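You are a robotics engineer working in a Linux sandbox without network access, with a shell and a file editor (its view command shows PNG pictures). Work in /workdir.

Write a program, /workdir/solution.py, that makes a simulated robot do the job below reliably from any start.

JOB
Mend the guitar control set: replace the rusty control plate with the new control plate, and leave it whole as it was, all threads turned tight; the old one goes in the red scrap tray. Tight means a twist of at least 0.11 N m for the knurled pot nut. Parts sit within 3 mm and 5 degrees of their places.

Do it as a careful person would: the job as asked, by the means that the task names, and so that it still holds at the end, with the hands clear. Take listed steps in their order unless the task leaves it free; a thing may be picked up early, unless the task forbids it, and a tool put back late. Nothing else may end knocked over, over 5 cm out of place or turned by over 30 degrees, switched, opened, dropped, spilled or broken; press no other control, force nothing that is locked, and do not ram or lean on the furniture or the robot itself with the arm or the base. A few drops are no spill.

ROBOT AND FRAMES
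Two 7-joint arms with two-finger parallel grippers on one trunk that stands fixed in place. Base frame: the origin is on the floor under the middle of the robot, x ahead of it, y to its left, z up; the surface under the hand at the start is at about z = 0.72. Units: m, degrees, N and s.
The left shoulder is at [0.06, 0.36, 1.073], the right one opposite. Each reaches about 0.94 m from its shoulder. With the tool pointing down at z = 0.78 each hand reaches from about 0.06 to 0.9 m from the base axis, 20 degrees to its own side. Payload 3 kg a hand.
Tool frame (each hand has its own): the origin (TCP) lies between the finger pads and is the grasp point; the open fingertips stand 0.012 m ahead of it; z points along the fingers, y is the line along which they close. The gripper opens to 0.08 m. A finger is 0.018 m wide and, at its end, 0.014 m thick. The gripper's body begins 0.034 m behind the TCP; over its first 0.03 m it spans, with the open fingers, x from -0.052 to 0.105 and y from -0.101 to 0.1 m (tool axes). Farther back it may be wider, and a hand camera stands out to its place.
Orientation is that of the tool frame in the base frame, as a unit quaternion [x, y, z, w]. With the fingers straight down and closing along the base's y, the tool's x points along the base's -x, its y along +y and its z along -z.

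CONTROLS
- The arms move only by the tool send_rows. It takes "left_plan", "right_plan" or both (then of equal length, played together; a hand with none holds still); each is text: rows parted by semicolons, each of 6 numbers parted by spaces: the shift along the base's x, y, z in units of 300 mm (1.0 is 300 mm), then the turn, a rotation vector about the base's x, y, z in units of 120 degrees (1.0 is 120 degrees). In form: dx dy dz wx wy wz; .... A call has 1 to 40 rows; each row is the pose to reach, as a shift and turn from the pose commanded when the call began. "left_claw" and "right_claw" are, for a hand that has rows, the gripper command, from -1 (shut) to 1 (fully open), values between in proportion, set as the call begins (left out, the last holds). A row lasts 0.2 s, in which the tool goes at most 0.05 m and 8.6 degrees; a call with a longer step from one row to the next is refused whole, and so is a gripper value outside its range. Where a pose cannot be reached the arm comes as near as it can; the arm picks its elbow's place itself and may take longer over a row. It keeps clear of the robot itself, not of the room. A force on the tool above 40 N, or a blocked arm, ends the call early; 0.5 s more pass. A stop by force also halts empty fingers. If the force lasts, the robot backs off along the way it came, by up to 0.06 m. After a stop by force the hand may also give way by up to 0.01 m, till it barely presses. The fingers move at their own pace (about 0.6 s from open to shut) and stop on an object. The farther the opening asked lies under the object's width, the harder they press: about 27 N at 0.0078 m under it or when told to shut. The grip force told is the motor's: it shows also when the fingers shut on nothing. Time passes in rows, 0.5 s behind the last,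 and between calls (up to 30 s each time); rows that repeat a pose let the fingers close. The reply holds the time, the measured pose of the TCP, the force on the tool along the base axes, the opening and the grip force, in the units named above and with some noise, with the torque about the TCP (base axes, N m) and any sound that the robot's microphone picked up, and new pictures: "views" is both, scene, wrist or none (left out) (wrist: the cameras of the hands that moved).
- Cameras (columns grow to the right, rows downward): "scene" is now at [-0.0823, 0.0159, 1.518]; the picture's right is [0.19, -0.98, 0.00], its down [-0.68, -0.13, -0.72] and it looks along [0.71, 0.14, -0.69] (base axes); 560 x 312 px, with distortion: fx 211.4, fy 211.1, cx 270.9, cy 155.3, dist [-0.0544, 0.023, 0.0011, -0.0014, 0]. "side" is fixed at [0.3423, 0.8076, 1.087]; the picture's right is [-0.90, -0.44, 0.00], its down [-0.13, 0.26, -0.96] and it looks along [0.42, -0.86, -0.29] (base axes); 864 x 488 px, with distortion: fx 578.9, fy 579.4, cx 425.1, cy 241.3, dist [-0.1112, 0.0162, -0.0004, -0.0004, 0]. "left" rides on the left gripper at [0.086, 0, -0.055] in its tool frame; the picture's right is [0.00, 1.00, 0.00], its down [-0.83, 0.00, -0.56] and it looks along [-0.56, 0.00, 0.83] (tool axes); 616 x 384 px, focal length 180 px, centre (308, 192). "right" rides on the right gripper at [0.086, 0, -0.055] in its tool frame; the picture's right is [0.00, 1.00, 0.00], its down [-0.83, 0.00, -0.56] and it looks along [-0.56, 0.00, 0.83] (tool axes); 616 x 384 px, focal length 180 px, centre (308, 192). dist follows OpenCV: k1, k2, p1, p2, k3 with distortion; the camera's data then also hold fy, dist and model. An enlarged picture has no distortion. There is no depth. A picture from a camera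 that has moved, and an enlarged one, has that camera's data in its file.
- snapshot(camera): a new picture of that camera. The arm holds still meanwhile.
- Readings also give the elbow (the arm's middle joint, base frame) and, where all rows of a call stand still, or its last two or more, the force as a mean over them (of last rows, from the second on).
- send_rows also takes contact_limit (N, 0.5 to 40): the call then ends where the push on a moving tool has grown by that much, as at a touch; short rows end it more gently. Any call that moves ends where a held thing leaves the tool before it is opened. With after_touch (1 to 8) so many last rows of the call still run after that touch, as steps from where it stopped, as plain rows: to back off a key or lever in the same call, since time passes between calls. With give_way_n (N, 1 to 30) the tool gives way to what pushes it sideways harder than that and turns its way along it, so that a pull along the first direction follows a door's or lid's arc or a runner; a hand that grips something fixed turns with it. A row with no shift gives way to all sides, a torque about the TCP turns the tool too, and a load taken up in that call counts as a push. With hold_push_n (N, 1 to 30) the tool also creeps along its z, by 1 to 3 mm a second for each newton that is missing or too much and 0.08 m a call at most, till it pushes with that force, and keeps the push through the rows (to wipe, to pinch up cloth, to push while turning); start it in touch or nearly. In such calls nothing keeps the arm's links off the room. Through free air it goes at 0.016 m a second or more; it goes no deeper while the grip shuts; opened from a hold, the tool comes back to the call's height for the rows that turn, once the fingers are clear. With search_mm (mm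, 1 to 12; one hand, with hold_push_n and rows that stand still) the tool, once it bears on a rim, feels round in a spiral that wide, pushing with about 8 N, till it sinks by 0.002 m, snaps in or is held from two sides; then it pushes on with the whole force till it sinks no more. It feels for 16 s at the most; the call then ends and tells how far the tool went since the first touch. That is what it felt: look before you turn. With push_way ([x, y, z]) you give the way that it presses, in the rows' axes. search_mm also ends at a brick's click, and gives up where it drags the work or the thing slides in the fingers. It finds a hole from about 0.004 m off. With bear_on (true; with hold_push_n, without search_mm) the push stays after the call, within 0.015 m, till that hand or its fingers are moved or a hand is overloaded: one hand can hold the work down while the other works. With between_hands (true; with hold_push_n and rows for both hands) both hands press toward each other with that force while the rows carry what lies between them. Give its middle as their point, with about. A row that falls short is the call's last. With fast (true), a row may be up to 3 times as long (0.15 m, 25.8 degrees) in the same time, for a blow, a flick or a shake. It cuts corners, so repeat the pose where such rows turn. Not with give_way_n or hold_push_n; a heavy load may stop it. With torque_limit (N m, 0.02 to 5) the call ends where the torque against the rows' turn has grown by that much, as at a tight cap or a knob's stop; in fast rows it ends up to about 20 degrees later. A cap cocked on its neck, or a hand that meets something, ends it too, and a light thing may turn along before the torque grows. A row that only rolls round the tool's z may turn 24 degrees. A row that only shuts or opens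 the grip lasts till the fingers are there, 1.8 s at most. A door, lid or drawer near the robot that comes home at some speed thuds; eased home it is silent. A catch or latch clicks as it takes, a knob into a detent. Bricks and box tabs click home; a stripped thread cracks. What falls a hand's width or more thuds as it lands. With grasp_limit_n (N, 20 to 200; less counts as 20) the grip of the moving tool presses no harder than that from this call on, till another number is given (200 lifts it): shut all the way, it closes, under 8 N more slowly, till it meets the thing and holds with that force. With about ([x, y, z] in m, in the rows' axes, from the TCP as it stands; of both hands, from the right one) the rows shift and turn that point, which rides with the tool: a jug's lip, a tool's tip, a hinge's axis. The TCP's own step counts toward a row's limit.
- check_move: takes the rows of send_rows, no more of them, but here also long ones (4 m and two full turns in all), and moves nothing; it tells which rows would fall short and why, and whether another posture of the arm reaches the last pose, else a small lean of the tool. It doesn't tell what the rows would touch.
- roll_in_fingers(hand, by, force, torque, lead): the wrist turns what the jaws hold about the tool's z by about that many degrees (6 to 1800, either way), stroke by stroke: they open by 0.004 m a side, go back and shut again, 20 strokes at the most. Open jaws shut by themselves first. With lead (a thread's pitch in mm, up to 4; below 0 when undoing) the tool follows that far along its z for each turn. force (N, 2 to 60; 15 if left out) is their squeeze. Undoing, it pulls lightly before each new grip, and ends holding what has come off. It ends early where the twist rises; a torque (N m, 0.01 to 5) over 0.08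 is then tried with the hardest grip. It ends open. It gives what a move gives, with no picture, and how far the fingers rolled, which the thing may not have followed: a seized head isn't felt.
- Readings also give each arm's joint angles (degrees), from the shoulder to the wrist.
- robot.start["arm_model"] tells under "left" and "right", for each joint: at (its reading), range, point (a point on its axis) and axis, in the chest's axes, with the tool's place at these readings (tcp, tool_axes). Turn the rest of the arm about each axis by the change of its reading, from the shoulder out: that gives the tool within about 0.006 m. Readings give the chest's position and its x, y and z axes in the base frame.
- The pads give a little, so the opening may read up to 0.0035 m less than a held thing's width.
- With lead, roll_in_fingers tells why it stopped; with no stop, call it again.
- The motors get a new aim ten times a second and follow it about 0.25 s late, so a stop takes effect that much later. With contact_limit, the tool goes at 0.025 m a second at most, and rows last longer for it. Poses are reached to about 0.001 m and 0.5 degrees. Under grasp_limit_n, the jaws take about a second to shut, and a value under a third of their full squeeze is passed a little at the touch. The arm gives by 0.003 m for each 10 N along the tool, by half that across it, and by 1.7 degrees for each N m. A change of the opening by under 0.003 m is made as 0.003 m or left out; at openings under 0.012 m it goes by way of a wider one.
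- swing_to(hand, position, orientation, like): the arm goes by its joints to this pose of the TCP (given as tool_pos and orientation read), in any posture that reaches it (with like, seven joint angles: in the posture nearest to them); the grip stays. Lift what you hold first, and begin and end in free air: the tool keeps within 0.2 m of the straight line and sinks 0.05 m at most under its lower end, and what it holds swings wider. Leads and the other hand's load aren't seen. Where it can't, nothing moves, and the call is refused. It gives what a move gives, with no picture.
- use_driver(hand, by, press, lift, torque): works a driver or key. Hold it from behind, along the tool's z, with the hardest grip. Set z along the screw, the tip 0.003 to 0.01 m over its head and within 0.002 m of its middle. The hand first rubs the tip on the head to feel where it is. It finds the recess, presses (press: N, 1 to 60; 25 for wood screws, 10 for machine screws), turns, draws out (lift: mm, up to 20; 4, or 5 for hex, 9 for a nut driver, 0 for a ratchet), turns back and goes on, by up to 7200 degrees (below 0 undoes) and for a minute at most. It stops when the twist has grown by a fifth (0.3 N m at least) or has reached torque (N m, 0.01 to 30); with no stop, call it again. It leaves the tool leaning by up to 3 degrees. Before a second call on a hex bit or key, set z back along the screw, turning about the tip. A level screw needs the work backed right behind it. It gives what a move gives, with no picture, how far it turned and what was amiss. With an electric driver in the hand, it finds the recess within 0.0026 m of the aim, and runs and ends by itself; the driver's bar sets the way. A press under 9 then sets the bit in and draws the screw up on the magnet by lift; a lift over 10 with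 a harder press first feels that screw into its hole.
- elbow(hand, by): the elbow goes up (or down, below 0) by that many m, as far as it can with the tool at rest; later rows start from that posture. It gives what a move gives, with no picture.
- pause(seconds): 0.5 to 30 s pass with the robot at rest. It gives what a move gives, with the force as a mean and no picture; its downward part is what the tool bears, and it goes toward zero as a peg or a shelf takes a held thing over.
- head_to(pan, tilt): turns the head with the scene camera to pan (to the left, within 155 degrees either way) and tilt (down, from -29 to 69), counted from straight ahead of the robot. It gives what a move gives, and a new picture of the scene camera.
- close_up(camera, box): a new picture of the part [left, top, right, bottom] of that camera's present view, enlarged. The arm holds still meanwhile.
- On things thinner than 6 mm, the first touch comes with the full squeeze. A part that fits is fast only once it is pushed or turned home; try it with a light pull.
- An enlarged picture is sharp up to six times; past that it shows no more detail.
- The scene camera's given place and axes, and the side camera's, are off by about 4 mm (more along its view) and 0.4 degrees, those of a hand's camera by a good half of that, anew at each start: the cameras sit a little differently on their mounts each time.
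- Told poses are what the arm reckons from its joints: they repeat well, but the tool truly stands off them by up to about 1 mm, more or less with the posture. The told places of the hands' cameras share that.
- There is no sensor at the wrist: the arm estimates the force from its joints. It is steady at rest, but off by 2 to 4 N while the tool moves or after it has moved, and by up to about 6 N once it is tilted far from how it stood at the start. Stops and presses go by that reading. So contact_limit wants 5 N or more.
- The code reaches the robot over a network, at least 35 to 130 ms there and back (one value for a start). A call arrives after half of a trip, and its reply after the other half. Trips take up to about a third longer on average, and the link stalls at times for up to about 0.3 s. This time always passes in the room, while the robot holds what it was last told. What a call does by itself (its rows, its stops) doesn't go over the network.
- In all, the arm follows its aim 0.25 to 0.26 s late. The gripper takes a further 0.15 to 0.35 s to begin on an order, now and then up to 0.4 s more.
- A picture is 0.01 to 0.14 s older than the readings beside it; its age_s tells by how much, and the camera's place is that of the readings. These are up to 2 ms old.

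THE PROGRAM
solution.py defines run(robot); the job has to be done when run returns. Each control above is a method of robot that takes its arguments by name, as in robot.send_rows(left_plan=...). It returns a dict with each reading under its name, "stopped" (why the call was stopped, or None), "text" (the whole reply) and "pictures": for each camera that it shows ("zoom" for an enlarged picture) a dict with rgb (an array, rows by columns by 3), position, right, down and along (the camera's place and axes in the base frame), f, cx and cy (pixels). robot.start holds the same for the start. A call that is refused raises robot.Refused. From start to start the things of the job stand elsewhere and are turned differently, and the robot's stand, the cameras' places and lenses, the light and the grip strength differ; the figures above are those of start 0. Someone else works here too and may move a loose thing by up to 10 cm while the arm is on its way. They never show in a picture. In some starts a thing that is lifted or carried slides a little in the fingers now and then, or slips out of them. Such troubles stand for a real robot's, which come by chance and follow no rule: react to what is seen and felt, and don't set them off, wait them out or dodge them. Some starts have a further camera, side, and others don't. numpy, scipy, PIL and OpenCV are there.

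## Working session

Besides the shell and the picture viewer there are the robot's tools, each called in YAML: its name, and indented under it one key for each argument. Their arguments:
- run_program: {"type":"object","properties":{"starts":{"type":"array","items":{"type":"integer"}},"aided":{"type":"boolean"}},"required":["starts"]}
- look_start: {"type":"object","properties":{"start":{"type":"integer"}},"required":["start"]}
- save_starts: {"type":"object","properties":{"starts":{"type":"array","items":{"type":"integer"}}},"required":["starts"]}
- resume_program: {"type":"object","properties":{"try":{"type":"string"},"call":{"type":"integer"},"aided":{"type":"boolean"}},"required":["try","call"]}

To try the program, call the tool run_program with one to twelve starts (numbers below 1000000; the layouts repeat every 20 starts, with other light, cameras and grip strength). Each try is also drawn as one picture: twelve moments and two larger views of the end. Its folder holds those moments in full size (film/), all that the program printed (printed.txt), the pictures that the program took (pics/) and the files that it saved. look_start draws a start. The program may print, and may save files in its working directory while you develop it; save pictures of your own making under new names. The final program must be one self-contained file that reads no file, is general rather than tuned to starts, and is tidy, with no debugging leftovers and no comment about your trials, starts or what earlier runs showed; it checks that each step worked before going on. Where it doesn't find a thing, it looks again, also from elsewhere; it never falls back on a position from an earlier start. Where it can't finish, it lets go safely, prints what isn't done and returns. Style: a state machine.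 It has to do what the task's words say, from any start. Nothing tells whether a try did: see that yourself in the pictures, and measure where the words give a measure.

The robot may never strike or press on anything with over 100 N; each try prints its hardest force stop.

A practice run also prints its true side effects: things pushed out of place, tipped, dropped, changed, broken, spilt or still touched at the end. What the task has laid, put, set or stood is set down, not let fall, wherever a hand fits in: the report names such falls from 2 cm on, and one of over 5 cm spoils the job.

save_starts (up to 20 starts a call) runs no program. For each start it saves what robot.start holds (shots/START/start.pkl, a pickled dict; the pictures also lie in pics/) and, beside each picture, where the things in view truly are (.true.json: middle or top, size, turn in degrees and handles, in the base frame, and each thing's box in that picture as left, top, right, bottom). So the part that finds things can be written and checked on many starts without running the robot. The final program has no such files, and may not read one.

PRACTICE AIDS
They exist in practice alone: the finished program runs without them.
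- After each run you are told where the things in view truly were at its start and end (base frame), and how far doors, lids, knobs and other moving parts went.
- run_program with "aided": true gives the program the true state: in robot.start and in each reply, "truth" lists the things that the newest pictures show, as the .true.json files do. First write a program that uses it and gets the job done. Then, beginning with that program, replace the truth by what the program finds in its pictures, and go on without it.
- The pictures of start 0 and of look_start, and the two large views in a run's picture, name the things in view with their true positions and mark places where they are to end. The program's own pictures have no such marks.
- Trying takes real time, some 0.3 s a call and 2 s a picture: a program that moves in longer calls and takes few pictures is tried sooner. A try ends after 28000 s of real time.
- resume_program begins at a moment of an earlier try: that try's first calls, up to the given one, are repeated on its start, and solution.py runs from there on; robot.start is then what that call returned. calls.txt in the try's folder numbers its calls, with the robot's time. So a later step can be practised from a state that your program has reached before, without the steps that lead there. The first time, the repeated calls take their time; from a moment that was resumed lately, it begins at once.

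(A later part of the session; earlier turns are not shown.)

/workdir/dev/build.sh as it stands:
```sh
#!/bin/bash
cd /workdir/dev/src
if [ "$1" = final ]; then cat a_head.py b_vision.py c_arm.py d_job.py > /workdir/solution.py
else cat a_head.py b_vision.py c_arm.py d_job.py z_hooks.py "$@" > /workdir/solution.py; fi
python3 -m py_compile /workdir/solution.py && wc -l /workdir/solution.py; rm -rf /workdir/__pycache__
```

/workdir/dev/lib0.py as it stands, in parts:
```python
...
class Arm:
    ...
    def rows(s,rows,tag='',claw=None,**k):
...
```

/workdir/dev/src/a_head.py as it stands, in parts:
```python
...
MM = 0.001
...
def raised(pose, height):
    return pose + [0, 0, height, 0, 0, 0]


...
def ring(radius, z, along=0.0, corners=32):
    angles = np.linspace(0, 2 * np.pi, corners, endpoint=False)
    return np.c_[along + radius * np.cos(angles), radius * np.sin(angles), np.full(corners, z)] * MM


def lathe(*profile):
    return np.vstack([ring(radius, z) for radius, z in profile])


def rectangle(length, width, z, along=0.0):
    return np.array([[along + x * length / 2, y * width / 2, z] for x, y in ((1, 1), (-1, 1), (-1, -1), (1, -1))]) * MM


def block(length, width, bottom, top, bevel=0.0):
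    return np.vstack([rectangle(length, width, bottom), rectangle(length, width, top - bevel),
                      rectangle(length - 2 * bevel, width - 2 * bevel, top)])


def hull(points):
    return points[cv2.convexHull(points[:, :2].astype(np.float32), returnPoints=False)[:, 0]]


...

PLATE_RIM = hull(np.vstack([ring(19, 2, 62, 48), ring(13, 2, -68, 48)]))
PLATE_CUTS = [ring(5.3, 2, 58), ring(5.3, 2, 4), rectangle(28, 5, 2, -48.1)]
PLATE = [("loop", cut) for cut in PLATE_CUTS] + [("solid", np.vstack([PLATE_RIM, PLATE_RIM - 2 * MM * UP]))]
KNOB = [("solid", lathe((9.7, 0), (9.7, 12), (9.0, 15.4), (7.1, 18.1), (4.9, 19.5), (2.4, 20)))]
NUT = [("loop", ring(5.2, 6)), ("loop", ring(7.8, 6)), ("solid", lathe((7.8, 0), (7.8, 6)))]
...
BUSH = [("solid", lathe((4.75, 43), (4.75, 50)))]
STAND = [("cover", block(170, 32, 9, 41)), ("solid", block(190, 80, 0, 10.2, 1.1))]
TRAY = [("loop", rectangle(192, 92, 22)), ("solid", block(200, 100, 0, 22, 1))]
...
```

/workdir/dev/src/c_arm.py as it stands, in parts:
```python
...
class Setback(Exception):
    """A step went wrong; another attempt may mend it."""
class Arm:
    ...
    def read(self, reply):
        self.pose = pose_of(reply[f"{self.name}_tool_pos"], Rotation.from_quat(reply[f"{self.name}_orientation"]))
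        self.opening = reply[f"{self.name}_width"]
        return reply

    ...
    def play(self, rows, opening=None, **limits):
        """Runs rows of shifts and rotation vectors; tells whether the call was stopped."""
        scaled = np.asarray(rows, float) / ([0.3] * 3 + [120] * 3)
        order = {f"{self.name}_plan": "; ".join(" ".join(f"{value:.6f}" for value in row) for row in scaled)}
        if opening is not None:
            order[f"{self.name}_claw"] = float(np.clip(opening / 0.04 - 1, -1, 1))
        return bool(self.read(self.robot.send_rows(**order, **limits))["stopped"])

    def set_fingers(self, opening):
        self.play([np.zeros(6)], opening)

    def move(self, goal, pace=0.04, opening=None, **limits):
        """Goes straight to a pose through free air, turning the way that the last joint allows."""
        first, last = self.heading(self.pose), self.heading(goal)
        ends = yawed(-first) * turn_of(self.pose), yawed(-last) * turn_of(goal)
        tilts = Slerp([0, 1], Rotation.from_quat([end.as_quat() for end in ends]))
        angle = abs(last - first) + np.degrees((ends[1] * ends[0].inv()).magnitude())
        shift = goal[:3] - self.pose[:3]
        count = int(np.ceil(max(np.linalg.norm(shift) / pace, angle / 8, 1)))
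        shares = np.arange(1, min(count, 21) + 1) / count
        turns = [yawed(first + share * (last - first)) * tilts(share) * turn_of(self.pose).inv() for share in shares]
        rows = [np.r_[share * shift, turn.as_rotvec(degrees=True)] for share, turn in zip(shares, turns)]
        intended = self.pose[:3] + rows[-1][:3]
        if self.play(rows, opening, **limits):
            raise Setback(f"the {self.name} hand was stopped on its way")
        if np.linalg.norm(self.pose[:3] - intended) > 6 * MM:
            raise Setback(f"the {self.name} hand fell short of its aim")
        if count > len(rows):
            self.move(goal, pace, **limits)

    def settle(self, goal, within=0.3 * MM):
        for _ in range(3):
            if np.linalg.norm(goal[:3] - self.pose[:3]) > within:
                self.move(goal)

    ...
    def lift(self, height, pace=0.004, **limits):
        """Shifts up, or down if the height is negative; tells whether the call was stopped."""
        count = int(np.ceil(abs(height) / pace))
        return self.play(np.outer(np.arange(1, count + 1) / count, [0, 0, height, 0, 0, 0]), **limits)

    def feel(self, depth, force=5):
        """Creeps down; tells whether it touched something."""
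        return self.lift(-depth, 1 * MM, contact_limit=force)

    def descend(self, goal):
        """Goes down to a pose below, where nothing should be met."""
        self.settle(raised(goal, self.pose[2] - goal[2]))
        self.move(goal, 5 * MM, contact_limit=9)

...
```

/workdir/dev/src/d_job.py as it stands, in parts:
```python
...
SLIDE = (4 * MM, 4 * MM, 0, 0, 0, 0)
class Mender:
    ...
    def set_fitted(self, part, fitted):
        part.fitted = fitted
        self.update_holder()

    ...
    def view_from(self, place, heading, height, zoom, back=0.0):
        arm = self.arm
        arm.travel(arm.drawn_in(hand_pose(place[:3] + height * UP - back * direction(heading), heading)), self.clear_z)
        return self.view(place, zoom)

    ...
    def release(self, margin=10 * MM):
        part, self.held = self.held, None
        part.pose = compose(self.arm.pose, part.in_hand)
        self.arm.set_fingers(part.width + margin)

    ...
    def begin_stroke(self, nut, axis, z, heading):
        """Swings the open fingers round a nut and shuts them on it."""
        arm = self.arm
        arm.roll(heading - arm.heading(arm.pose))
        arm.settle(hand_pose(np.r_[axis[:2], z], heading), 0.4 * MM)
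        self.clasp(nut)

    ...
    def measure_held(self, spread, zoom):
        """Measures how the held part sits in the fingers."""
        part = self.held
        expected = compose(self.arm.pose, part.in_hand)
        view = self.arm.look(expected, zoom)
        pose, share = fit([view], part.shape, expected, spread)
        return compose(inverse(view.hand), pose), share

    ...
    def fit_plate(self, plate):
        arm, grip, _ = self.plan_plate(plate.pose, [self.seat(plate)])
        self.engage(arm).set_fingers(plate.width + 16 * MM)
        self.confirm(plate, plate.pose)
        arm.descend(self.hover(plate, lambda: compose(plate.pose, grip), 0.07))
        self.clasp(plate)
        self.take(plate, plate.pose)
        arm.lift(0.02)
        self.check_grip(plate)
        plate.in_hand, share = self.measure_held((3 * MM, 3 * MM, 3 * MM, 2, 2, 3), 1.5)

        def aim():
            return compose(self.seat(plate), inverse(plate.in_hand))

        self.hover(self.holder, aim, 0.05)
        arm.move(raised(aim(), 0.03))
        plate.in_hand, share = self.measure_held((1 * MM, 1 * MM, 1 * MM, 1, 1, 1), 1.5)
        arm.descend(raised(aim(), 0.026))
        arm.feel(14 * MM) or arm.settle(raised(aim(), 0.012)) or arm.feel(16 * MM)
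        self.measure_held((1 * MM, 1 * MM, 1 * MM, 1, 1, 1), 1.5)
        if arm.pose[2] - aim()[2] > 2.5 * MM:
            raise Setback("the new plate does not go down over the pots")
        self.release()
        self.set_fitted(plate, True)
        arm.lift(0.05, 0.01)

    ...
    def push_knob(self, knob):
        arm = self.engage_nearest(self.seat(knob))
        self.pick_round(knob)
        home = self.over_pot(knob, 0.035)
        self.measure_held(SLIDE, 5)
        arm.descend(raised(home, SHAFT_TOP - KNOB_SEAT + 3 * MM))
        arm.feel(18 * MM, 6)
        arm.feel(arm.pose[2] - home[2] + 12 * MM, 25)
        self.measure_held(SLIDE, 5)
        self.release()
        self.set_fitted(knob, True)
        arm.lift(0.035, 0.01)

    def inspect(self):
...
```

```bash
cd /workdir; ls runs; ls runs/015_start4 | head; tail -150 runs/015_start4/log.txt | cut -c1-230; cat dev/src/x1.py
```

```text
002_start0
003_start2
004_start2
005_start2
006_start2
007_start2
008_start2
009_start2
010_start2
011_start2
012_start2
013_start13
013_start17
013_start5
014_start2
014_start4
015_start2
015_start4
016_start4
017_start2
018_start2
calls.txt
film
film.png
log.txt
meta.pkl
pics
printed.txt
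solution.py
 406  557.1     l 8 [ 0.  0. -8.  0.  0.  0.]  {'contact_limit': 5} -> [512.3 153.9 741.2] h=0.1 tl=0.1 w=28.0 g=0.1 F=[-1.1, 0.5, -0.7] Mz=0.12 ["stopped in row 7 (left hand): the force on the tool changed by as much as was asked
 407  557.9     l 1 [0. 0. 1. 0. 0. 0.]   -> [512.4 153.7 742.3] h=0.1 tl=0.1 w=28.0 g=0.1 F=[-0.3, 0.6, -0.9] Mz=0.1 
 408  558.7     l 1 [-0.3  0.2  0.   0.  -0.1 -0. ]   -> [512.4 153.6 742.3] h=0.1 tl=0.1 w=28.0 g=0.1 F=[-0.3, 0.6, -1.1] Mz=0.09 
 409  559.5     l 1 [-0.3  0.3  0.   0.  -0.1 -0. ]   -> [511.8 154.5 742.2] h=0.1 tl=0.1 w=28.0 g=0.1 F=[0.1, 0.3, -1.6] Mz=0.09 
 410  560.2     l 1 [ 0.3 -0.6  0.1  0.  -0.1 -0. ]   -> [512.3 154.2 742.2] h=0.1 tl=0.4 w=28.0 g=0.1 F=[0.1, 0.0, -1.1] Mz=0.14 
 411  561.2     l 1 [0. 0. 0. 0. 0. 0.] o=0  -> [512.5 153.9 742.1] h=0.1 tl=0.4 w=14.1 g=26.7 F=[-0.4, 0.1, -1.1] Mz=0.15 
 412  562.4     l 3 [ 0.   0.  83.9  0.   0.   0. ]   -> [511.  153.8 826. ] h=0.1 tl=0.4 w=14.1 g=27.2 F=[0.5, 0.1, -1.0] Mz=0.08 
 413  563.5     l 3 [ 73.4 -86.    0.   -0.1   0.3  -0. ]   -> [585.6  67.8 825.9] h=0.2 tl=0.5 w=14.1 g=26.9 F=[0.9, 0.8, -0.2] Mz=0.1 
 414  563.5       TRUE knurled pot nut [0.586, 0.068, 0.816] 112.0 1
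 414  563.5   fit HOLDER [414] q=0.76 [583.9  72.  729.    0.    0.  -90.2] d [-0.4  0.3  0.   0.   0.  -0.2] 
 415  563.5       TRUE knurled pot nut [0.585, 0.068, 0.816] 112.0 1
 415  563.5   fit NUT [415] q=0.69 [586.4  68.1 812.7  -0.2   0.6 -51.9] d [1.3 0.3 0.  0.  0.  0. ] 
 416  565.7     l 7 [ -1.7   0.2 -13.7  -0.4  -0.3  51.6]   -> [583.5  68.1 812.6] h=51.3 tl=0.3 w=14.1 g=26.6 F=[-0.6, -0.1, 0.3] Mz=0.07 
 417  566.5     l 1 [ 0.4 -0.1  0.   0.2  0.2  0.5]   -> [583.6  67.7 812.4] h=52.2 tl=0.3 w=14.1 g=27.0 F=[-0.6, 0.3, 0.4] Mz=0.01 
 418  567.3     l 1 [ 0.3  0.3  0.2  0.2  0.2 -0.3]   -> [584.7  67.9 812.1] h=52.2 tl=0.4 w=14.1 g=27.1 F=[-0.8, -0.7, 0.3] Mz=-0.09 
 419  568.1     l 1 [-0.8  0.1  0.5 -0.2 -0.4 -0.3]   -> [583.5  67.9 813.4] h=51.7 tl=0.3 w=14.1 g=26.8 F=[-0.5, -0.6, 0.0] Mz=-0.03 
 420  569.4     l 4 [  0.4   0.1 -18.2   0.2   0.2   0.2]  {'contact_limit': 9} -> [583.3  68.5 795. ] h=51.7 tl=0.3 w=14.1 g=27.1 F=[0.0, -0.4, -0.6] Mz=0.07 
 421  571.4     l 9 [ 0.  0. -9.  0.  0.  0.]  {'contact_limit': 6} -> [583.7  68.3 790. ] h=51.7 tl=0.3 w=14.1 g=27.2 F=[0.2, -0.3, -0.6] Mz=0.11 ["stopped in row 7 (left hand): the force on the tool changed by as much as was ask
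 422  572.1     l 1 [ 0.  0. -1.  0.  0.  0.]   -> [583.7  68.3 790. ] h=51.7 tl=0.3 w=14.1 g=27.0 F=[-0.4, 0.4, 1.8] Mz=0.11 
 423  575.1     l 12 [   0.     0.    -0.6    0.     0.  -270. ]   -> [583.4  68.2 789.7] h=-218.5 tl=0.1 w=14.1 g=27.3 F=[-1.0, 0.8, 2.2] Mz=0.1 
 424  576.1     l 1 [0. 0. 0. 0. 0. 0.] o=24  -> [583.3  68.2 788.5] h=-218.0 tl=0.1 w=24.0 g=0.0 F=[-0.3, -0.1, -0.1] Mz=0.12 
 425  576.9     l 1 [0. 0. 1. 0. 0. 0.]   -> [583.2  68.3 789.6] h=-218.0 tl=0.1 w=24.0 g=0.0 F=[0.4, 0.2, 0.2] Mz=0.11 
 426  579.4     l 10 [  0.    0.    0.    0.    0.  217.9]   -> [583.5  68.7 790. ] h=0.1 tl=0.3 w=24.0 g=0.0 F=[1.0, 0.7, -0.4] Mz=0.15 
 427  580.2     l 1 [ 0.4 -0.7  0.  -0.2  0.1 -0.3]   -> [583.9  67.8 789.7] h=-0.7 tl=0.4 w=24.0 g=0.1 F=[-0.2, -0.2, 0.4] Mz=0.12 
 428  581.0     l 1 [0.  0.2 0.3 0.3 0.1 0.5]   -> [584.4  68.3 789.4] h=-0.1 tl=0.3 w=24.0 g=0.1 F=[0.1, -0.4, 0.4] Mz=0.09 
 429  581.8     l 1 [-0.5 -0.3  0.6 -0.3  0.  -0. ]   -> [583.6  68.  790.3] h=-0.1 tl=0.3 w=24.0 g=0.0 F=[0.9, -0.5, 0.8] Mz=0.13 
 430  582.6     l 1 [ 0.3  0.  -1.8  0.2  0.1 -0. ]  {'contact_limit': 9} -> [583.9  67.9 788.9] h=-0.1 tl=0.5 w=24.0 g=0.0 F=[-0.3, -0.8, 0.8] Mz=0.09 
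 431  584.6     l 9 [ 0.  0. -9.  0.  0.  0.]  {'contact_limit': 5} -> [584.1  67.4 784.8] h=-0.1 tl=0.4 w=24.0 g=0.0 F=[0.6, -0.1, 0.7] Mz=0.08 ["stopped in row 7 (left hand): the force on the tool changed by as much as was asked
 432  585.3     l 1 [0.  0.  1.5 0.  0.  0. ]   -> [584.   67.4 786. ] h=-0.1 tl=0.4 w=24.0 g=0.2 F=[0.1, 0.0, -0.3] Mz=0.12 
 433  586.5     l 3 [ 0.  0.  0.  0.  0. 52.]   -> [583.8  67.8 786.3] h=52.3 tl=0.4 w=24.0 g=0.0 F=[1.6, 0.4, 0.6] Mz=0.11 
 434  587.3     l 1 [ 0.1  0.2  3.1  0.  -0.4 -0.4]   -> [583.8  68.1 789.1] h=51.4 tl=0.1 w=24.0 g=0.1 F=[0.8, -0.6, 0.1] Mz=0.09 
 435  588.5     l 1 [0. 0. 0. 0. 0. 0.] o=0  -> [583.5  68.2 789.1] h=51.4 tl=0.1 w=14.1 g=27.1 F=[0.1, 0.2, 0.2] Mz=0.1 
 436  591.5     l 12 [   0.     0.    -0.6    0.     0.  -269.6]   -> [583.8  68.1 788.6] h=-218.2 tl=0.4 w=14.1 g=26.6 F=[0.0, 0.4, -0.9] Mz=0.13 
 437  592.5     l 1 [0. 0. 0. 0. 0. 0.] o=24  -> [583.8  68.1 788.6] h=-218.2 tl=0.4 w=24.0 g=0.1 F=[-0.2, 0.4, -0.9] Mz=0.14 
 438  595.5     l 12 [  0.   0.   0.   0.   0. 270.]   -> [584.3  68.3 788.6] h=52.5 tl=0.3 w=24.0 g=0.0 F=[-0.4, 0.7, -0.7] Mz=-0.03 
 439  596.2     l 1 [-0.4 -0.3  0.2  0.3  0.2 -0.6]   -> [583.8  68.  788.7] h=51.1 tl=0.3 w=24.0 g=0.2 F=[0.5, 0.4, -0.1] Mz=0.02 
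 440  597.2     l 1 [0. 0. 0. 0. 0. 0.] o=0  -> [583.8  68.1 788.8] h=51.1 tl=0.3 w=14.1 g=26.7 F=[0.1, 1.1, 0.2] Mz=0.01 
 441  600.4     l 12 [   0.     0.    -0.6    0.     0.  -269.2]   -> [583.8  67.6 788.3] h=-218.2 tl=0.1 w=14.1 g=27.1 F=[0.4, -0.9, 0.1] Mz=0.07 
 442  601.1     l 1 [0. 0. 2. 0. 0. 0.]   -> [583.8  67.6 788.3] h=-218.2 tl=0.3 w=14.1 g=26.9 F=[0.8, -0.6, -5.3] Mz=0.06 
 443  601.9     l 1 [ 0.  0. -2.  0.  0.  0.]   -> [583.8  67.6 788.3] h=-218.2 tl=0.3 w=14.1 g=26.9 F=[-0.5, 0.5, 0.1] Mz=0.06 
 444  603.1     l 1 [0. 0. 0. 0. 0. 0.] o=24  -> [583.8  67.7 788.4] h=-218.2 tl=0.3 w=24.0 g=0.1 F=[0.0, 0.4, 0.1] Mz=0.06 
 445  606.0     l 12 [  0.   0.   0.   0.   0. 270.]   -> [583.6  67.8 788.2] h=52.5 tl=0.5 w=24.0 g=0.1 F=[0.6, 0.2, 0.0] Mz=0.09 
 446  606.8     l 1 [ 0.3  0.2  0.  -0.4 -0.3 -0.6]   -> [584.4  67.6 788.5] h=51.6 tl=0.4 w=24.0 g=0.0 F=[0.1, -1.4, 0.8] Mz=0.16 
 447  607.6     l 1 [-0.5  0.4 -0.3  0.1  0.4  0.3]   -> [583.4  68.6 788.4] h=51.6 tl=0.2 w=24.0 g=0.0 F=[-0.1, -1.1, 1.1] Mz=0.17 
 448  608.4     l 1 [ 0.5 -0.6 -0.2  0.2 -0.1  0.3]   -> [583.5  67.4 787.2] h=52.2 tl=0.2 w=24.0 g=0.0 F=[0.5, -0.4, 0.5] Mz=0.07 
 449  609.5     l 1 [0. 0. 0. 0. 0. 0.] o=0  -> [584.2  67.8 787.5] h=52.2 tl=0.2 w=14.1 g=27.3 F=[1.5, 1.3, 0.6] Mz=0.09 
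 450  612.5     l 12 [   0.     0.    -0.6    0.     0.  -270.3]   -> [583.7  67.5 787. ] h=-218.3 tl=0.1 w=14.1 g=26.4 F=[1.3, -0.6, -0.2] Mz=0.13 
 451  613.5     l 1 [0. 0. 0. 0. 0. 0.] o=24  -> [583.7  67.5 787.1] h=-218.3 tl=0.3 w=24.0 g=0.1 F=[1.2, 0.0, -0.2] Mz=0.13 
 452  616.5     l 12 [  0.    0.    0.    0.    0.  270.2]   -> [584.3  68.1 787.1] h=52.2 tl=0.3 w=24.0 g=0.0 F=[-0.4, 0.3, -0.8] Mz=0.03 
 453  617.2     l 1 [-0.4 -0.1  0.5  0.3 -0.  -0.3]   -> [583.3  67.6 787.2] h=51.7 tl=0.3 w=24.0 g=0.0 F=[0.1, -0.3, -1.3] Mz=0.14 
 454  618.0     l 1 [ 0.6  0.4  0.4 -0.3 -0.2  0.2]   -> [584.6  67.8 788.2] h=51.7 tl=0.3 w=24.0 g=0.0 F=[-0.1, 0.0, -1.3] Mz=0.11 
 455  618.8     l 1 [-0.7  0.2 -0.6 -0.3 -0.2  0.2]   -> [583.4  67.7 787.5] h=51.7 tl=0.4 w=24.0 g=0.1 F=[0.4, -0.5, -0.5] Mz=0.05 
 456  620.0     l 1 [0. 0. 0. 0. 0. 0.] o=0  -> [583.4  68.3 787.6] h=52.2 tl=0.4 w=14.1 g=27.4 F=[-0.6, -1.1, -0.1] Mz=0.06 
 457  622.9     l 12 [   0.     0.    -0.6    0.     0.  -270.3]   -> [582.9  68.1 787.2] h=-218.9 tl=0.3 w=14.1 g=27.1 F=[-2.4, -0.7, -0.1] Mz=-0.01 
 458  623.9     l 1 [0. 0. 0. 0. 0. 0.] o=24  -> [584.1  68.4 787.1] h=-218.4 tl=0.3 w=24.0 g=0.1 F=[0.5, 0.3, -0.1] Mz=0.02 
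 459  626.9     l 12 [  0.    0.    0.    0.    0.  270.3]   -> [583.7  69.  787. ] h=52.4 tl=0.5 w=24.0 g=0.0 F=[0.0, -0.4, -0.9] Mz=0.05 
 460  627.6     l 1 [ 0.2 -1.   0.   0.4  0.3 -0.5]   -> [583.6  67.3 786.8] h=51.6 tl=0.2 w=24.0 g=0.1 F=[0.0, -0.2, -1.2] Mz=0.03 
 461  628.4     l 1 [ 0.3  0.7  0.2 -0.2  0.1  0.3]   -> [583.6  67.  786.8] h=51.6 tl=0.2 w=24.0 g=0.0 F=[-0.1, -0.2, -1.0] Mz=0.03 
 462  629.2     l 1 [ 0.3  1.   0.2 -0.2  0.1  0.3]   -> [584.3  68.2 787. ] h=52.0 tl=0.3 w=24.0 g=0.1 F=[0.1, 0.1, -0.5] Mz=0.03 
 463  630.4     l 1 [0. 0. 0. 0. 0. 0.] o=0  -> [584.3  69.  786.9] h=52.0 tl=0.3 w=14.1 g=27.0 F=[-0.7, 1.6, -0.1] Mz=0.08 
 464  633.5     l 12 [   0.     0.    -0.6    0.     0.  -270.1]   -> [583.1  68.7 786.5] h=-218.6 tl=0.1 w=14.1 g=27.1 F=[-6.4, 3.5, 5.3] Mz=0.04 
 465  635.0     l 1 [0. 0. 0. 0. 0. 0.] o=24  -> [583.5  68.6 786.6] h=-218.7 tl=0.1 w=24.0 g=0.1 F=[0.3, 0.3, -0.1] Mz=0.07 
 466  638.3     l 12 [  0.    0.    0.    0.    0.  270.6]   -> [584.2  68.8 786.9] h=52.5 tl=0.5 w=24.0 g=0.2 F=[-0.3, -0.2, -0.3] Mz=0.11 
 467  639.0     l 1 [-0.3 -0.8 -0.5  0.3 -0.4 -0.6]   -> [584.3  68.1 786. ] h=52.0 tl=0.2 w=24.0 g=0.0 F=[-0.6, -0.9, 0.3] Mz=0.08 
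 468  639.8     l 1 [-0.4 -0.1  0.4  0.2  0.1 -0.1]   -> [583.5  67.8 787. ] h=51.8 tl=0.3 w=24.0 g=0.0 F=[-0.2, -1.2, -0.6] Mz=0.0 
 469  640.6     l 1 [ 0.4  0.2 -0.6 -0.3  0.1  0.1]   -> [584.4  67.9 786. ] h=52.0 tl=0.1 w=24.0 g=0.0 F=[-0.7, -1.3, -0.5] Mz=0.06 
 470  641.8     l 1 [0. 0. 0. 0. 0. 0.] o=0  -> [584.   68.3 785.9] h=52.0 tl=0.2 w=14.1 g=26.4 F=[-0.7, -0.3, -0.3] Mz=0.07 
 471  644.7     l 12 [   0.     0.    -0.6    0.     0.  -270.1]   -> [583.7  68.1 785.4] h=-218.4 tl=0.3 w=14.1 g=26.9 F=[-0.5, -0.6, -0.1] Mz=0.09 
 472  645.9     l 1 [0. 0. 0. 0. 0. 0.] o=24  -> [583.8  68.1 785.4] h=-218.4 tl=0.3 w=24.0 g=0.0 F=[-0.3, 0.1, -0.2] Mz=0.1 
 473  649.0     l 12 [  0.    0.    0.    0.    0.  270.3]   -> [584.5  68.3 785.4] h=52.2 tl=0.2 w=24.0 g=0.2 F=[-0.4, 0.1, -0.4] Mz=0.07 
 474  649.8     l 1 [-0.6 -0.3  0.5  0.1 -0.2 -0.3]   -> [583.7  68.2 785.4] h=51.4 tl=0.3 w=24.0 g=0.0 F=[0.0, -0.1, 0.4] Mz=0.16 
 475  650.6     l 1 [ 0.2 -0.2  0.5  0.   0.3  0.4]   -> [583.3  68.1 786.4] h=52.0 tl=0.3 w=24.0 g=0.1 F=[0.1, 0.0, 0.9] Mz=0.11 
 476  651.4     l 1 [ 0.6 -0.1 -0.5  0.   0.3 -0.1]   -> [583.7  67.2 786.3] h=52.1 tl=0.3 w=24.0 g=0.0 F=[-0.6, -0.5, 0.3] Mz=0.1 
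 477  652.5     l 1 [0. 0. 0. 0. 0. 0.] o=0  -> [584.4  67.8 786.3] h=52.1 tl=0.3 w=14.1 g=26.8 F=[-1.0, -0.8, 0.1] Mz=0.14 
 478  655.9     l 12 [  0.   0.   0.   0.   0. -45.]  {'torque_limit': 0.14} -> [584.3  67.7 786.2] h=6.9 tl=0.3 w=14.1 g=27.2 F=[-0.5, 0.2, -0.4] Mz=0.2 
 479  658.5     l 10 [   0.     0.    -0.6    0.     0.  -225. ]   -> [584.2  67.7 785.9] h=-217.9 tl=0.4 w=14.1 g=26.6 F=[0.3, 0.0, 0.0] Mz=0.02 
 480  659.7     l 1 [0. 0. 0. 0. 0. 0.] o=24  -> [584.1  67.6 785.8] h=-217.9 tl=0.4 w=24.0 g=0.0 F=[0.2, -0.4, -0.3] Mz=0.05 
 481  662.6     l 12 [  0.    0.    0.    0.    0.  269.8]   -> [584.5  67.7 784.9] h=52.4 tl=0.3 w=24.0 g=0.1 F=[0.3, 0.8, -1.0] Mz=0.05 
 482  663.4     l 1 [-0.6  0.3  1.   0.2 -0.2 -0.5]   -> [583.6  67.6 786.2] h=51.4 tl=0.3 w=24.0 g=0.0 F=[0.1, 0.3, -0.3] Mz=0.12 
 483  664.2     l 1 [ 0.3  0.4 -0.3 -0.3 -0.2  0.4]   -> [584.7  68.7 786.4] h=52.0 tl=0.1 w=24.0 g=0.0 F=[-0.5, 0.0, -0.3] Mz=0.03 
 484  665.0     l 1 [-0.8 -0.7 -0.5  0.1 -0.1 -0.1]   -> [582.8  67.8 785.4] h=51.8 tl=0.1 w=24.0 g=0.1 F=[0.1, 0.0, -0.5] Mz=0.1 
 485  666.2     l 1 [0. 0. 0. 0. 0. 0.] o=0  -> [583.   67.6 785.5] h=51.8 tl=0.1 w=14.1 g=26.7 F=[0.1, 0.5, -0.3] Mz=0.13 
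 486  668.8     l 12 [  0.   0.   0.   0.   0. -45.]  {'torque_limit': 0.14} -> [582.7  67.8 785.4] h=26.5 tl=0.1 w=14.1 g=27.1 F=[0.3, 0.6, -0.3] Mz=0.07 ['stopped in row 9 (left hand): the torque grew by the amount asked; the co
 487  669.9     l 1 [0. 0. 0. 0. 0. 0.] o=24  -> [582.8  67.8 785.5] h=26.5 tl=0.1 w=24.0 g=0.0 F=[0.2, 0.7, -0.5] Mz=0.08 
 488  671.3     l 4 [ 0.  0. 40.  0.  0.  0.]   -> [582.5  68.2 825.9] h=26.5 tl=0.1 w=24.0 g=0.0 F=[-0.2, 0.2, -0.3] Mz=0.04 
 488  671.3 == push_knob outer knob
 488  671.3  - pick_round outer knob
 489  672.3     l 1 [0. 0. 0. 0. 0. 0.] o=33  -> [582.6  68.1 825.4] h=26.5 tl=0.1 w=33.0 g=0.0 F=[-0.3, 0.4, -0.5] Mz=0.0 
 490  673.7     l 4 [-65.7 -15.9   0.6  -0.   -0.1 -26.6]   -> [517.   52.4 826.3] h=-0.1 tl=0.4 w=33.0 g=0.0 F=[0.4, -0.8, -1.1] Mz=0.1 
 491  674.6     l 2 [ -0.1  -0.2 -43.3   0.1   0.3  -0. ]   -> [516.7  51.4 782.9] h=-0.3 tl=0.5 w=33.0 g=0.1 F=[0.2, -0.3, 0.1] Mz=0.11 
 492  674.6       TRUE new control plate [0.583, 0.072, 0.771] -90.0 0
 492  674.6       TRUE knurled pot nut [0.584, 0.068, 0.775] 140.0 0
 492  674.6       TRUE knurled pot nut [0.583, 0.014, 0.775] 143.0 0
 492  674.6   fit KNOB [492] q=0.67 [516.3  52.2 729.    0.    0.  -90.6] d [-0.6 -0.   0.   0.   0.   0. ] 
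 493  675.5     l 1 [-0.4  0.8  0.   0.1 -0.5  0.2]   -> [516.8  52.8 783. ] h=-0.3 tl=0.2 w=33.0 g=0.0 F=[0.4, -0.3, -0.2] Mz=0.12 
 494  676.3     l 1 [-0.5 -0.6 -0.1  0.   0.2  0.2]   -> [515.8  51.6 782.7] h=0.2 tl=0.2 w=33.0 g=0.1 F=[-0.1, -0.2, -0.4] Mz=0.11 
 495  677.1     l 1 [ 0.5  0.6  0.2  0.   0.2 -0.4]   -> [516.8  52.6 782.6] h=-0.3 tl=0.5 w=33.0 g=0.2 F=[0.0, -0.2, -0.9] Mz=0.14 
 496  679.2     l 8 [ -0.5  -0.4 -36.6  -0.3  -0.3   0.2]  {'contact_limit': 9} -> [516.1  51.7 745.8] h=0.1 tl=0.2 w=33.0 g=0.1 F=[-1.1, 0.2, 0.0] Mz=0.05 
 497  681.5     l 8 [ 0.  0. -8.  0.  0.  0.]  {'contact_limit': 5} -> [516.7  52.2 741.1] h=0.1 tl=0.1 w=33.0 g=0.1 F=[-1.1, 0.7, 0.6] Mz=0.11 ["stopped in row 8 (left hand): the force on the tool changed by as much as was asked;
 498  682.2     l 1 [0.  0.  1.8 0.  0.  0. ]   -> [516.5  52.1 742.6] h=0.1 tl=0.2 w=33.0 g=0.1 F=[-1.1, 0.3, 0.8] Mz=0.1 
 499  683.4     l 1 [0. 0. 0. 0. 0. 0.] o=0  -> [516.5  52.2 742.5] h=0.1 tl=0.2 w=19.0 g=27.3 F=[-1.1, 0.3, 0.8] Mz=0.09 
 500  684.6     l 3 [ 0.   0.  83.5 -0.  -0.  -0. ]   -> [516.3  52.2 826.4] h=0.1 tl=0.1 w=19.0 g=26.9 F=[0.7, -0.2, -1.1] Mz=0.09 
 501  685.6     l 2 [ 67.5 -38.1   2.6  -0.   -0.1  -0.3]   -> [583.2  14.4 829.1] h=-0.5 tl=0.3 w=19.0 g=27.5 F=[-0.1, 0.5, -1.0] Mz=0.22 
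 502  685.6       TRUE knurled control knob [0.584, 0.014, 0.826] -91.0 0
 502  685.6   fit HOLDER [502] q=0.74 [583.5  72.6 729.    0.    0.  -90.3] d [-0.5  0.6  0.   0.   0.  -0.2] 
 503  685.6   fit KNOB [503] q=0.49 [584.5  14.6 815.1   0.2  -0.1 -91.1] d [1.4 0.3 0.  0.  0.  0. ] 
 504  687.2     l 4 [ -0.    0.2 -19.1   0.2   0.1   0.1]  {'contact_limit': 9} -> [583.4  14.3 809.7] h=-0.5 tl=0.3 w=19.0 g=27.1 F=[-0.7, 0.9, -1.0] Mz=0.13 
 505  691.6     l 18 [  0.   0. -18.   0.   0.   0.]  {'contact_limit': 6} -> [583.6  14.2 794.2] h=-0.5 tl=0.3 w=19.0 g=26.6 F=[-0.8, -0.3, 0.6] Mz=0.07 ["stopped in row 18 (left hand): the force on the tool changed by as much as
 506  694.7     l 13 [  0.    0.  -12.2   0.    0.    0. ]  {'contact_limit': 25} -> [584.8  13.8 789.1] h=-0.3 tl=0.4 w=19.0 g=27.0 F=[-2.9, 0.6, 13.1] Mz=0.13 
 507  694.7       TRUE new control plate [0.584, 0.071, 0.771] -90.0 0
 507  694.7       TRUE knurled pot nut [0.584, 0.014, 0.775] 143.0 0
 507  694.7       TRUE knurled control knob [0.584, 0.014, 0.791] -93.0 0
 507  694.7   fit KNOB [507] q=0.26 [584.8  13.7 775.1   0.3  -0.2 -91. ] d [ 0.  -0.1  0.   0.   0.   0. ] 
 508  696.4     l 1 [0. 0. 0. 0. 0. 0.] o=29  -> [584.8  13.9 789.3] h=-0.3 tl=0.4 w=29.0 g=0.1 F=[0.1, -1.4, -0.6] Mz=0.14 
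 509  697.8     l 4 [ 0.  0. 35.  0.  0.  0.]   -> [583.2  14.5 817.2] h=-0.3 tl=0.3 w=29.0 g=0.1 F=[-0.1, -0.5, -0.8] Mz=0.03 
 509  697.8 == push_knob middle knob
 509  697.8  - pick_round middle knob
 510  699.1     l 1 [0. 0. 0. 0. 0. 0.] o=33  -> [583.3  14.4 816.7] h=-0.3 tl=0.3 w=33.0 g=0.0 F=[0.1, 0.1, -1.2] Mz=0.09 
 511  699.9     l 1 [ 0.   0.   9.3 -0.   0.  -0. ]   -> [583.1  14.3 826. ] h=-0.3 tl=0.3 w=33.0 g=0.0 F=[0.4, 0.3, -1.6] Mz=0.08 
 512  701.0     l 3 [-65.4  88.2   0.   -0.2   0.2   0. ]   -> [518.5 102.8 825.6] h=-0.0 tl=0.4 w=33.0 g=0.1 F=[0.5, -0.5, -1.0] Mz=0.13 
 513  702.0     l 2 [ -0.8  -0.3 -42.6   0.3  -0.2  -0.3]   -> [517.7 101.9 783.2] h=-0.6 tl=0.2 w=33.0 g=0.1 F=[-0.6, -0.6, -0.4] Mz=0.04 
 514  702.0   fit KNOB [514] q=0.60 [517.6 103.  729.    0.    0.  -90.2] d [-0.   0.5  0.   0.   0.   0. ] 
 515  702.9     l 1 [-0.1  1.1  0.  -0.1 -0.1  0.3]   -> [517.5 102.9 783. ] h=-0.1 tl=0.2 w=33.0 g=0.1 F=[-0.1, -0.3, -0.9] Mz=0.0 
 516  705.1     l 8 [  0.1   0.1 -37.   -0.1  -0.1  -0.2]  {'contact_limit': 9} -> [517.1 103.4 746.9] h=-0.1 tl=0.2 w=33.0 g=0.1 F=[1.3, 0.2, -0.1] Mz=0.2 
 517  707.4     l 8 [ 0.  0. -8.  0.  0.  0.]  {'contact_limit': 5} -> [517.7 103.3 741.3] h=-0.1 tl=0.2 w=33.0 g=0.1 F=[0.8, -0.2, 0.6] Mz=0.13 ["stopped in row 8 (left hand): the force on the tool changed by as much as was asked
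 518  708.1     l 1 [0.  0.  1.8 0.  0.  0. ]   -> [517.7 103.4 743.4] h=-0.1 tl=0.2 w=33.0 g=0.1 F=[0.3, -0.8, -0.1] Mz=0.08 
 519  708.9     l 1 [-0.1 -0.4  0.  -0.1 -0.1 -0.2]   -> [517.6 103.3 743.3] h=-0.6 tl=0.4 w=33.0 g=0.1 F=[0.4, -0.3, -0.3] Mz=-0.04 
 520  709.7     l 1 [ 0.  -0.3  0.1  0.1  0.3  0.3]   -> [517.5 103.2 743.2] h=-0.5 tl=0.4 w=33.0 g=0.0 F=[0.3, -0.4, -0.3] Mz=-0.04 
 521  710.5     l 1 [ 0.1 -0.2  0.2  0.1  0.3  0.1]   -> [517.6 103.  743.2] h=0.1 tl=0.4 w=33.0 g=0.0 F=[0.2, -0.5, -0.8] Mz=0.08 
 522  711.7     l 1 [0. 0. 0. 0. 0. 0.] o=0  -> [517.8 101.9 743.2] h=0.1 tl=0.4 w=18.9 g=26.8 F=[0.0, 0.1, -1.1] Mz=0.09 
 523  712.8     l 3 [ 0.   0.  82.8  0.   0.   0. ]   -> [517.  102.8 825.7] h=0.1 tl=0.6 w=18.9 g=26.6 F=[-0.5, -1.0, -0.3] Mz=0.06 
 524  714.0     l 2 [ 66.5 -34.2   3.3  -0.3  -0.5  -0.4]   -> [584.1  68.3 829.6] h=-0.3 tl=0.3 w=18.9 g=27.1 F=[-1.2, 0.2, 0.6] Mz=0.19 
 525  714.0       TRUE knurled control knob [0.584, 0.068, 0.826] -91.0 1
 525  714.0   fit HOLDER [525] q=0.75 [583.8  71.7 729.    0.    0.  -90.2] d [ 0.3 -0.9  0.   0.   0.   0.1] 
 526  714.0   fit KNOB [526] q=0.53 [584.8  68.5 815.6   0.6  -0.5 -90.6] d [ 0.8 -0.8  0.   0.   0.   0. ] 
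 527  715.0     l 1 [-0.3 -0.6  0.   0.2  0.2  0.2]   -> [583.9  68.1 829.8] h=-0.5 tl=0.4 w=18.9 g=26.7 F=[-1.0, 0.0, 1.2] Mz=0.2 
 528  715.8     l 1 [-0.1 -0.4 -0.2  0.1  0.3  0.3]   -> [583.6  66.6 829.5] h=0.1 tl=0.5 w=18.9 g=27.1 F=[-1.0, -0.9, 0.6] Mz=0.19 
 529  716.6     l 1 [ 0.2  1.1  0.1 -0.3 -0.3 -0.3]   -> [583.8  68.  828.9] h=-0.5 tl=0.3 w=18.9 g=27.7 F=[-1.0, -1.1, 0.1] Mz=0.2 
 530  718.0     l 4 [ -0.   -0.3 -18.9   0.2  -0.2   0.3]  {'contact_limit': 9} -> [583.5  68.1 810. ] h=-0.5 tl=0.3 w=18.9 g=26.8 F=[-0.1, -0.3, 1.2] Mz=0.13 
 531  722.1     l 18 [  0.   0. -18.   0.   0.   0.]  {'contact_limit': 6} -> [583.8  67.7 794.4] h=-0.5 tl=0.4 w=18.9 g=27.0 F=[-2.0, 0.8, 4.3] Mz=0.15 
 532  725.3     l 13 [  0.    0.  -12.4   0.    0.    0. ]  {'contact_limit': 25} -> [583.9  68.  793.5] h=-0.3 tl=0.6 w=18.9 g=27.1 F=[-0.2, 0.0, 0.7] Mz=0.14 ['heard: snap', "stopped in row 13 (left hand): the force on the tool 
 533  725.3       TRUE knurled control knob [0.584, 0.068, 0.79] -91.0 0
 533  725.3   fit KNOB [533] q=0.50 [584.6  68.2 779.5   0.8  -0.7 -90.6] d [ 0.7 -0.8  0.   0.   0.   0. ] 
 534  726.5     l 1 [0. 0. 0. 0. 0. 0.] o=29  -> [583.7  68.  793. ] h=0.1 tl=0.4 w=29.0 g=0.1 F=[-0.1, -0.3, -0.2] Mz=0.09 
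 535  727.9     l 4 [ 0.  0. 35.  0.  0.  0.]   -> [583.7  68.1 828.2] h=0.1 tl=0.4 w=29.0 g=0.0 F=[1.2, -0.3, -0.7] Mz=0.02 
 535  727.9 == inspect
 536  728.7     l 1 [ 0.1  3.6 10.8 -0.2  0.3 -0.3]   -> [583.8  71.9 837.9] h=-0.5 tl=0.3 w=29.0 g=0.0 F=[0.1, -0.6, -0.8] Mz=0.1 
 537  728.7   fit HOLDER [537] q=0.78 [584.1  71.9 729.    0.    0.  -90.4] d [ 0.3  0.2  0.   0.   0.  -0.2] 
 538  730.0     l 3 [ 0.   0.  42.1  0.   0.   0. ]   -> [583.7  71.7 880.5] h=-0.5 tl=0.3 w=29.0 g=0.0 F=[-0.5, -0.2, -0.7] Mz=0.13 
 539  732.8     l 11 [-163.7  378.3  119.5   -0.1   -0.2    0.5] o=80  -> [420.2 450.  999.7] h=-0.1 tl=0.4 w=79.5 g=0.0 F=[0.4, 0.4, -0.8] Mz=0.23 

def _run(robot):
    A=Arm(robot,'left');base=hand_pose([.5840,-.0358,.7868],-90.3)
    def mv(p):
        d=np.r_[p[:3]-A.pose[:3],(turn_of(p)*turn_of(A.pose).inv()).as_rotvec(degrees=True)]
        A.play([d,d])
    for dx,dy,dh in [(1.5,0,0),(-1.5,0,0),(0,1.8,0),(1.2,-1.5,0),(0,0,1),(0,0,-1),(0,0,0)]:
        A.play([np.zeros(6)],hold_push_n=8,search_mm=3);_L(_T['r']['text'][-420:].replace('\n',' | '))
        A.feel(10*MM,8)
        robot.close_up(camera='left',box=[200,150,416,300])
        A.lift(base[2]-A.pose[2],.002);A.play([np.zeros(6)])
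        mv(base+[dx*MM,dy*MM,0,0,0,dh]);A.feel(6*MM)
```

View /workdir/start0/pics/000_side.png

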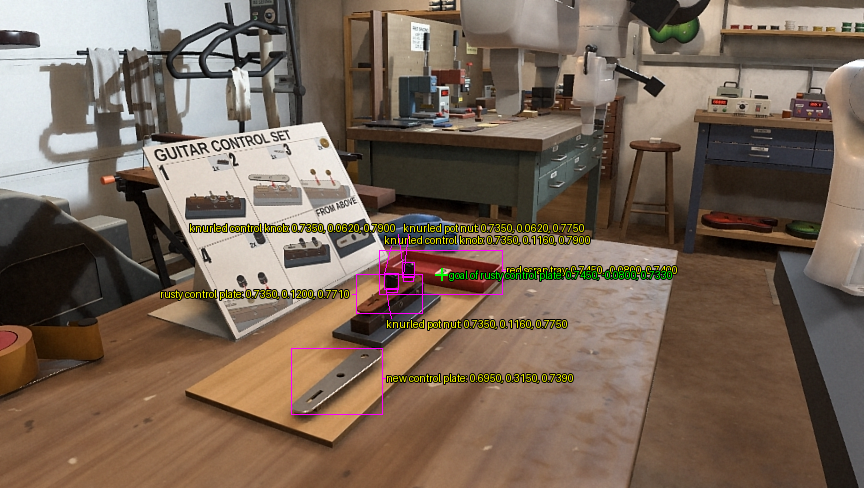

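```bash
cd /workdir/dev/src; python3 - <<'E'
import re
def sub(f,a,b):
    s=open(f).read(); assert s.count(a)==1,(f,a,s.count(a)); open(f,'w').write(s.replace(a,b))
sub('a_head.py','''PLATE_RIM = hull(np.vstack([ring(19, 2, 62, 48), ring(13, 2, -68, 48)]))
PLATE_CUTS = [ring(5.3, 2, 58), ring(5.3, 2, 4), rectangle(28, 5, 2, -48.1)]''','''PLATE_RIM = hull(np.vstack([ring(18.8, 2, 62.05, 48), ring(12.8, 2, -68.1, 48)]))
PLATE_CUTS = [ring(5.05, 2, 58), ring(5.05, 2, 4), rectangle(27.9, 5, 2, -48.2)]''')
sub('a_head.py','lathe((9.7, 0), (9.7, 12), (9.0, 15.4), (7.1, 18.1), (4.9, 19.5), (2.4, 20))','lathe((9.7, 0), (9.7, 11.8), (9.0, 15.2), (7.1, 17.9), (4.9, 19.3), (2.6, 19.8))')
sub('a_head.py','block(190, 80, 0, 10.2, 1.1)','block(189.3, 78.9, 0, 10.55, 0.4)')
sub('c_arm.py','''        if self.play(rows, opening, **limits):
            raise Setback(f"the {self.name} hand was stopped on its way")''','''        if self.play(rows + rows[-1:] * 2, opening, **limits):
            raise Setback(f"the {self.name} hand was stopped on its way")''')
sub('c_arm.py','''    def settle(self, goal, within=0.3 * MM):
        for _ in range(3):''','''    def settle(self, goal, within=0.5 * MM):
        for _ in range(2):''')
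sub('d_job.py','heading), 0.4 * MM)','heading))')
sub('d_job.py','''        arm.feel(14 * MM) or arm.settle(raised(aim(), 0.012)) or arm.feel(16 * MM)
''','''        arm.feel(14 * MM) or arm.settle(raised(aim(), 0.012)) or arm.feel(16 * MM)
        if arm.pose[2] - aim()[2] > 4.5 * MM:
            arm.play([np.zeros(6)], hold_push_n=8, search_mm=2)
            arm.feel(10 * MM, 8)
''')
sub('d_job.py','''        arm.feel(arm.pose[2] - home[2] + 12 * MM, 25)
        self.measure_held(SLIDE, 5)
        self.release()
        self.set_fitted(knob, True)
        arm.lift(0.035, 0.01)
''','''        self.measure_held(SLIDE, 5)
        self.release()
        self.set_fitted(knob, True)
        arm.lift(0.028, 0.01)
        arm.set_fingers(0)
        arm.descend(raised(home, 0.025))
        arm.feel(14 * MM, 25)
        arm.lift(0.025, 0.01)
''')
E
cd ..; ./build.sh
```

```text
984 /workdir/solution.py
```

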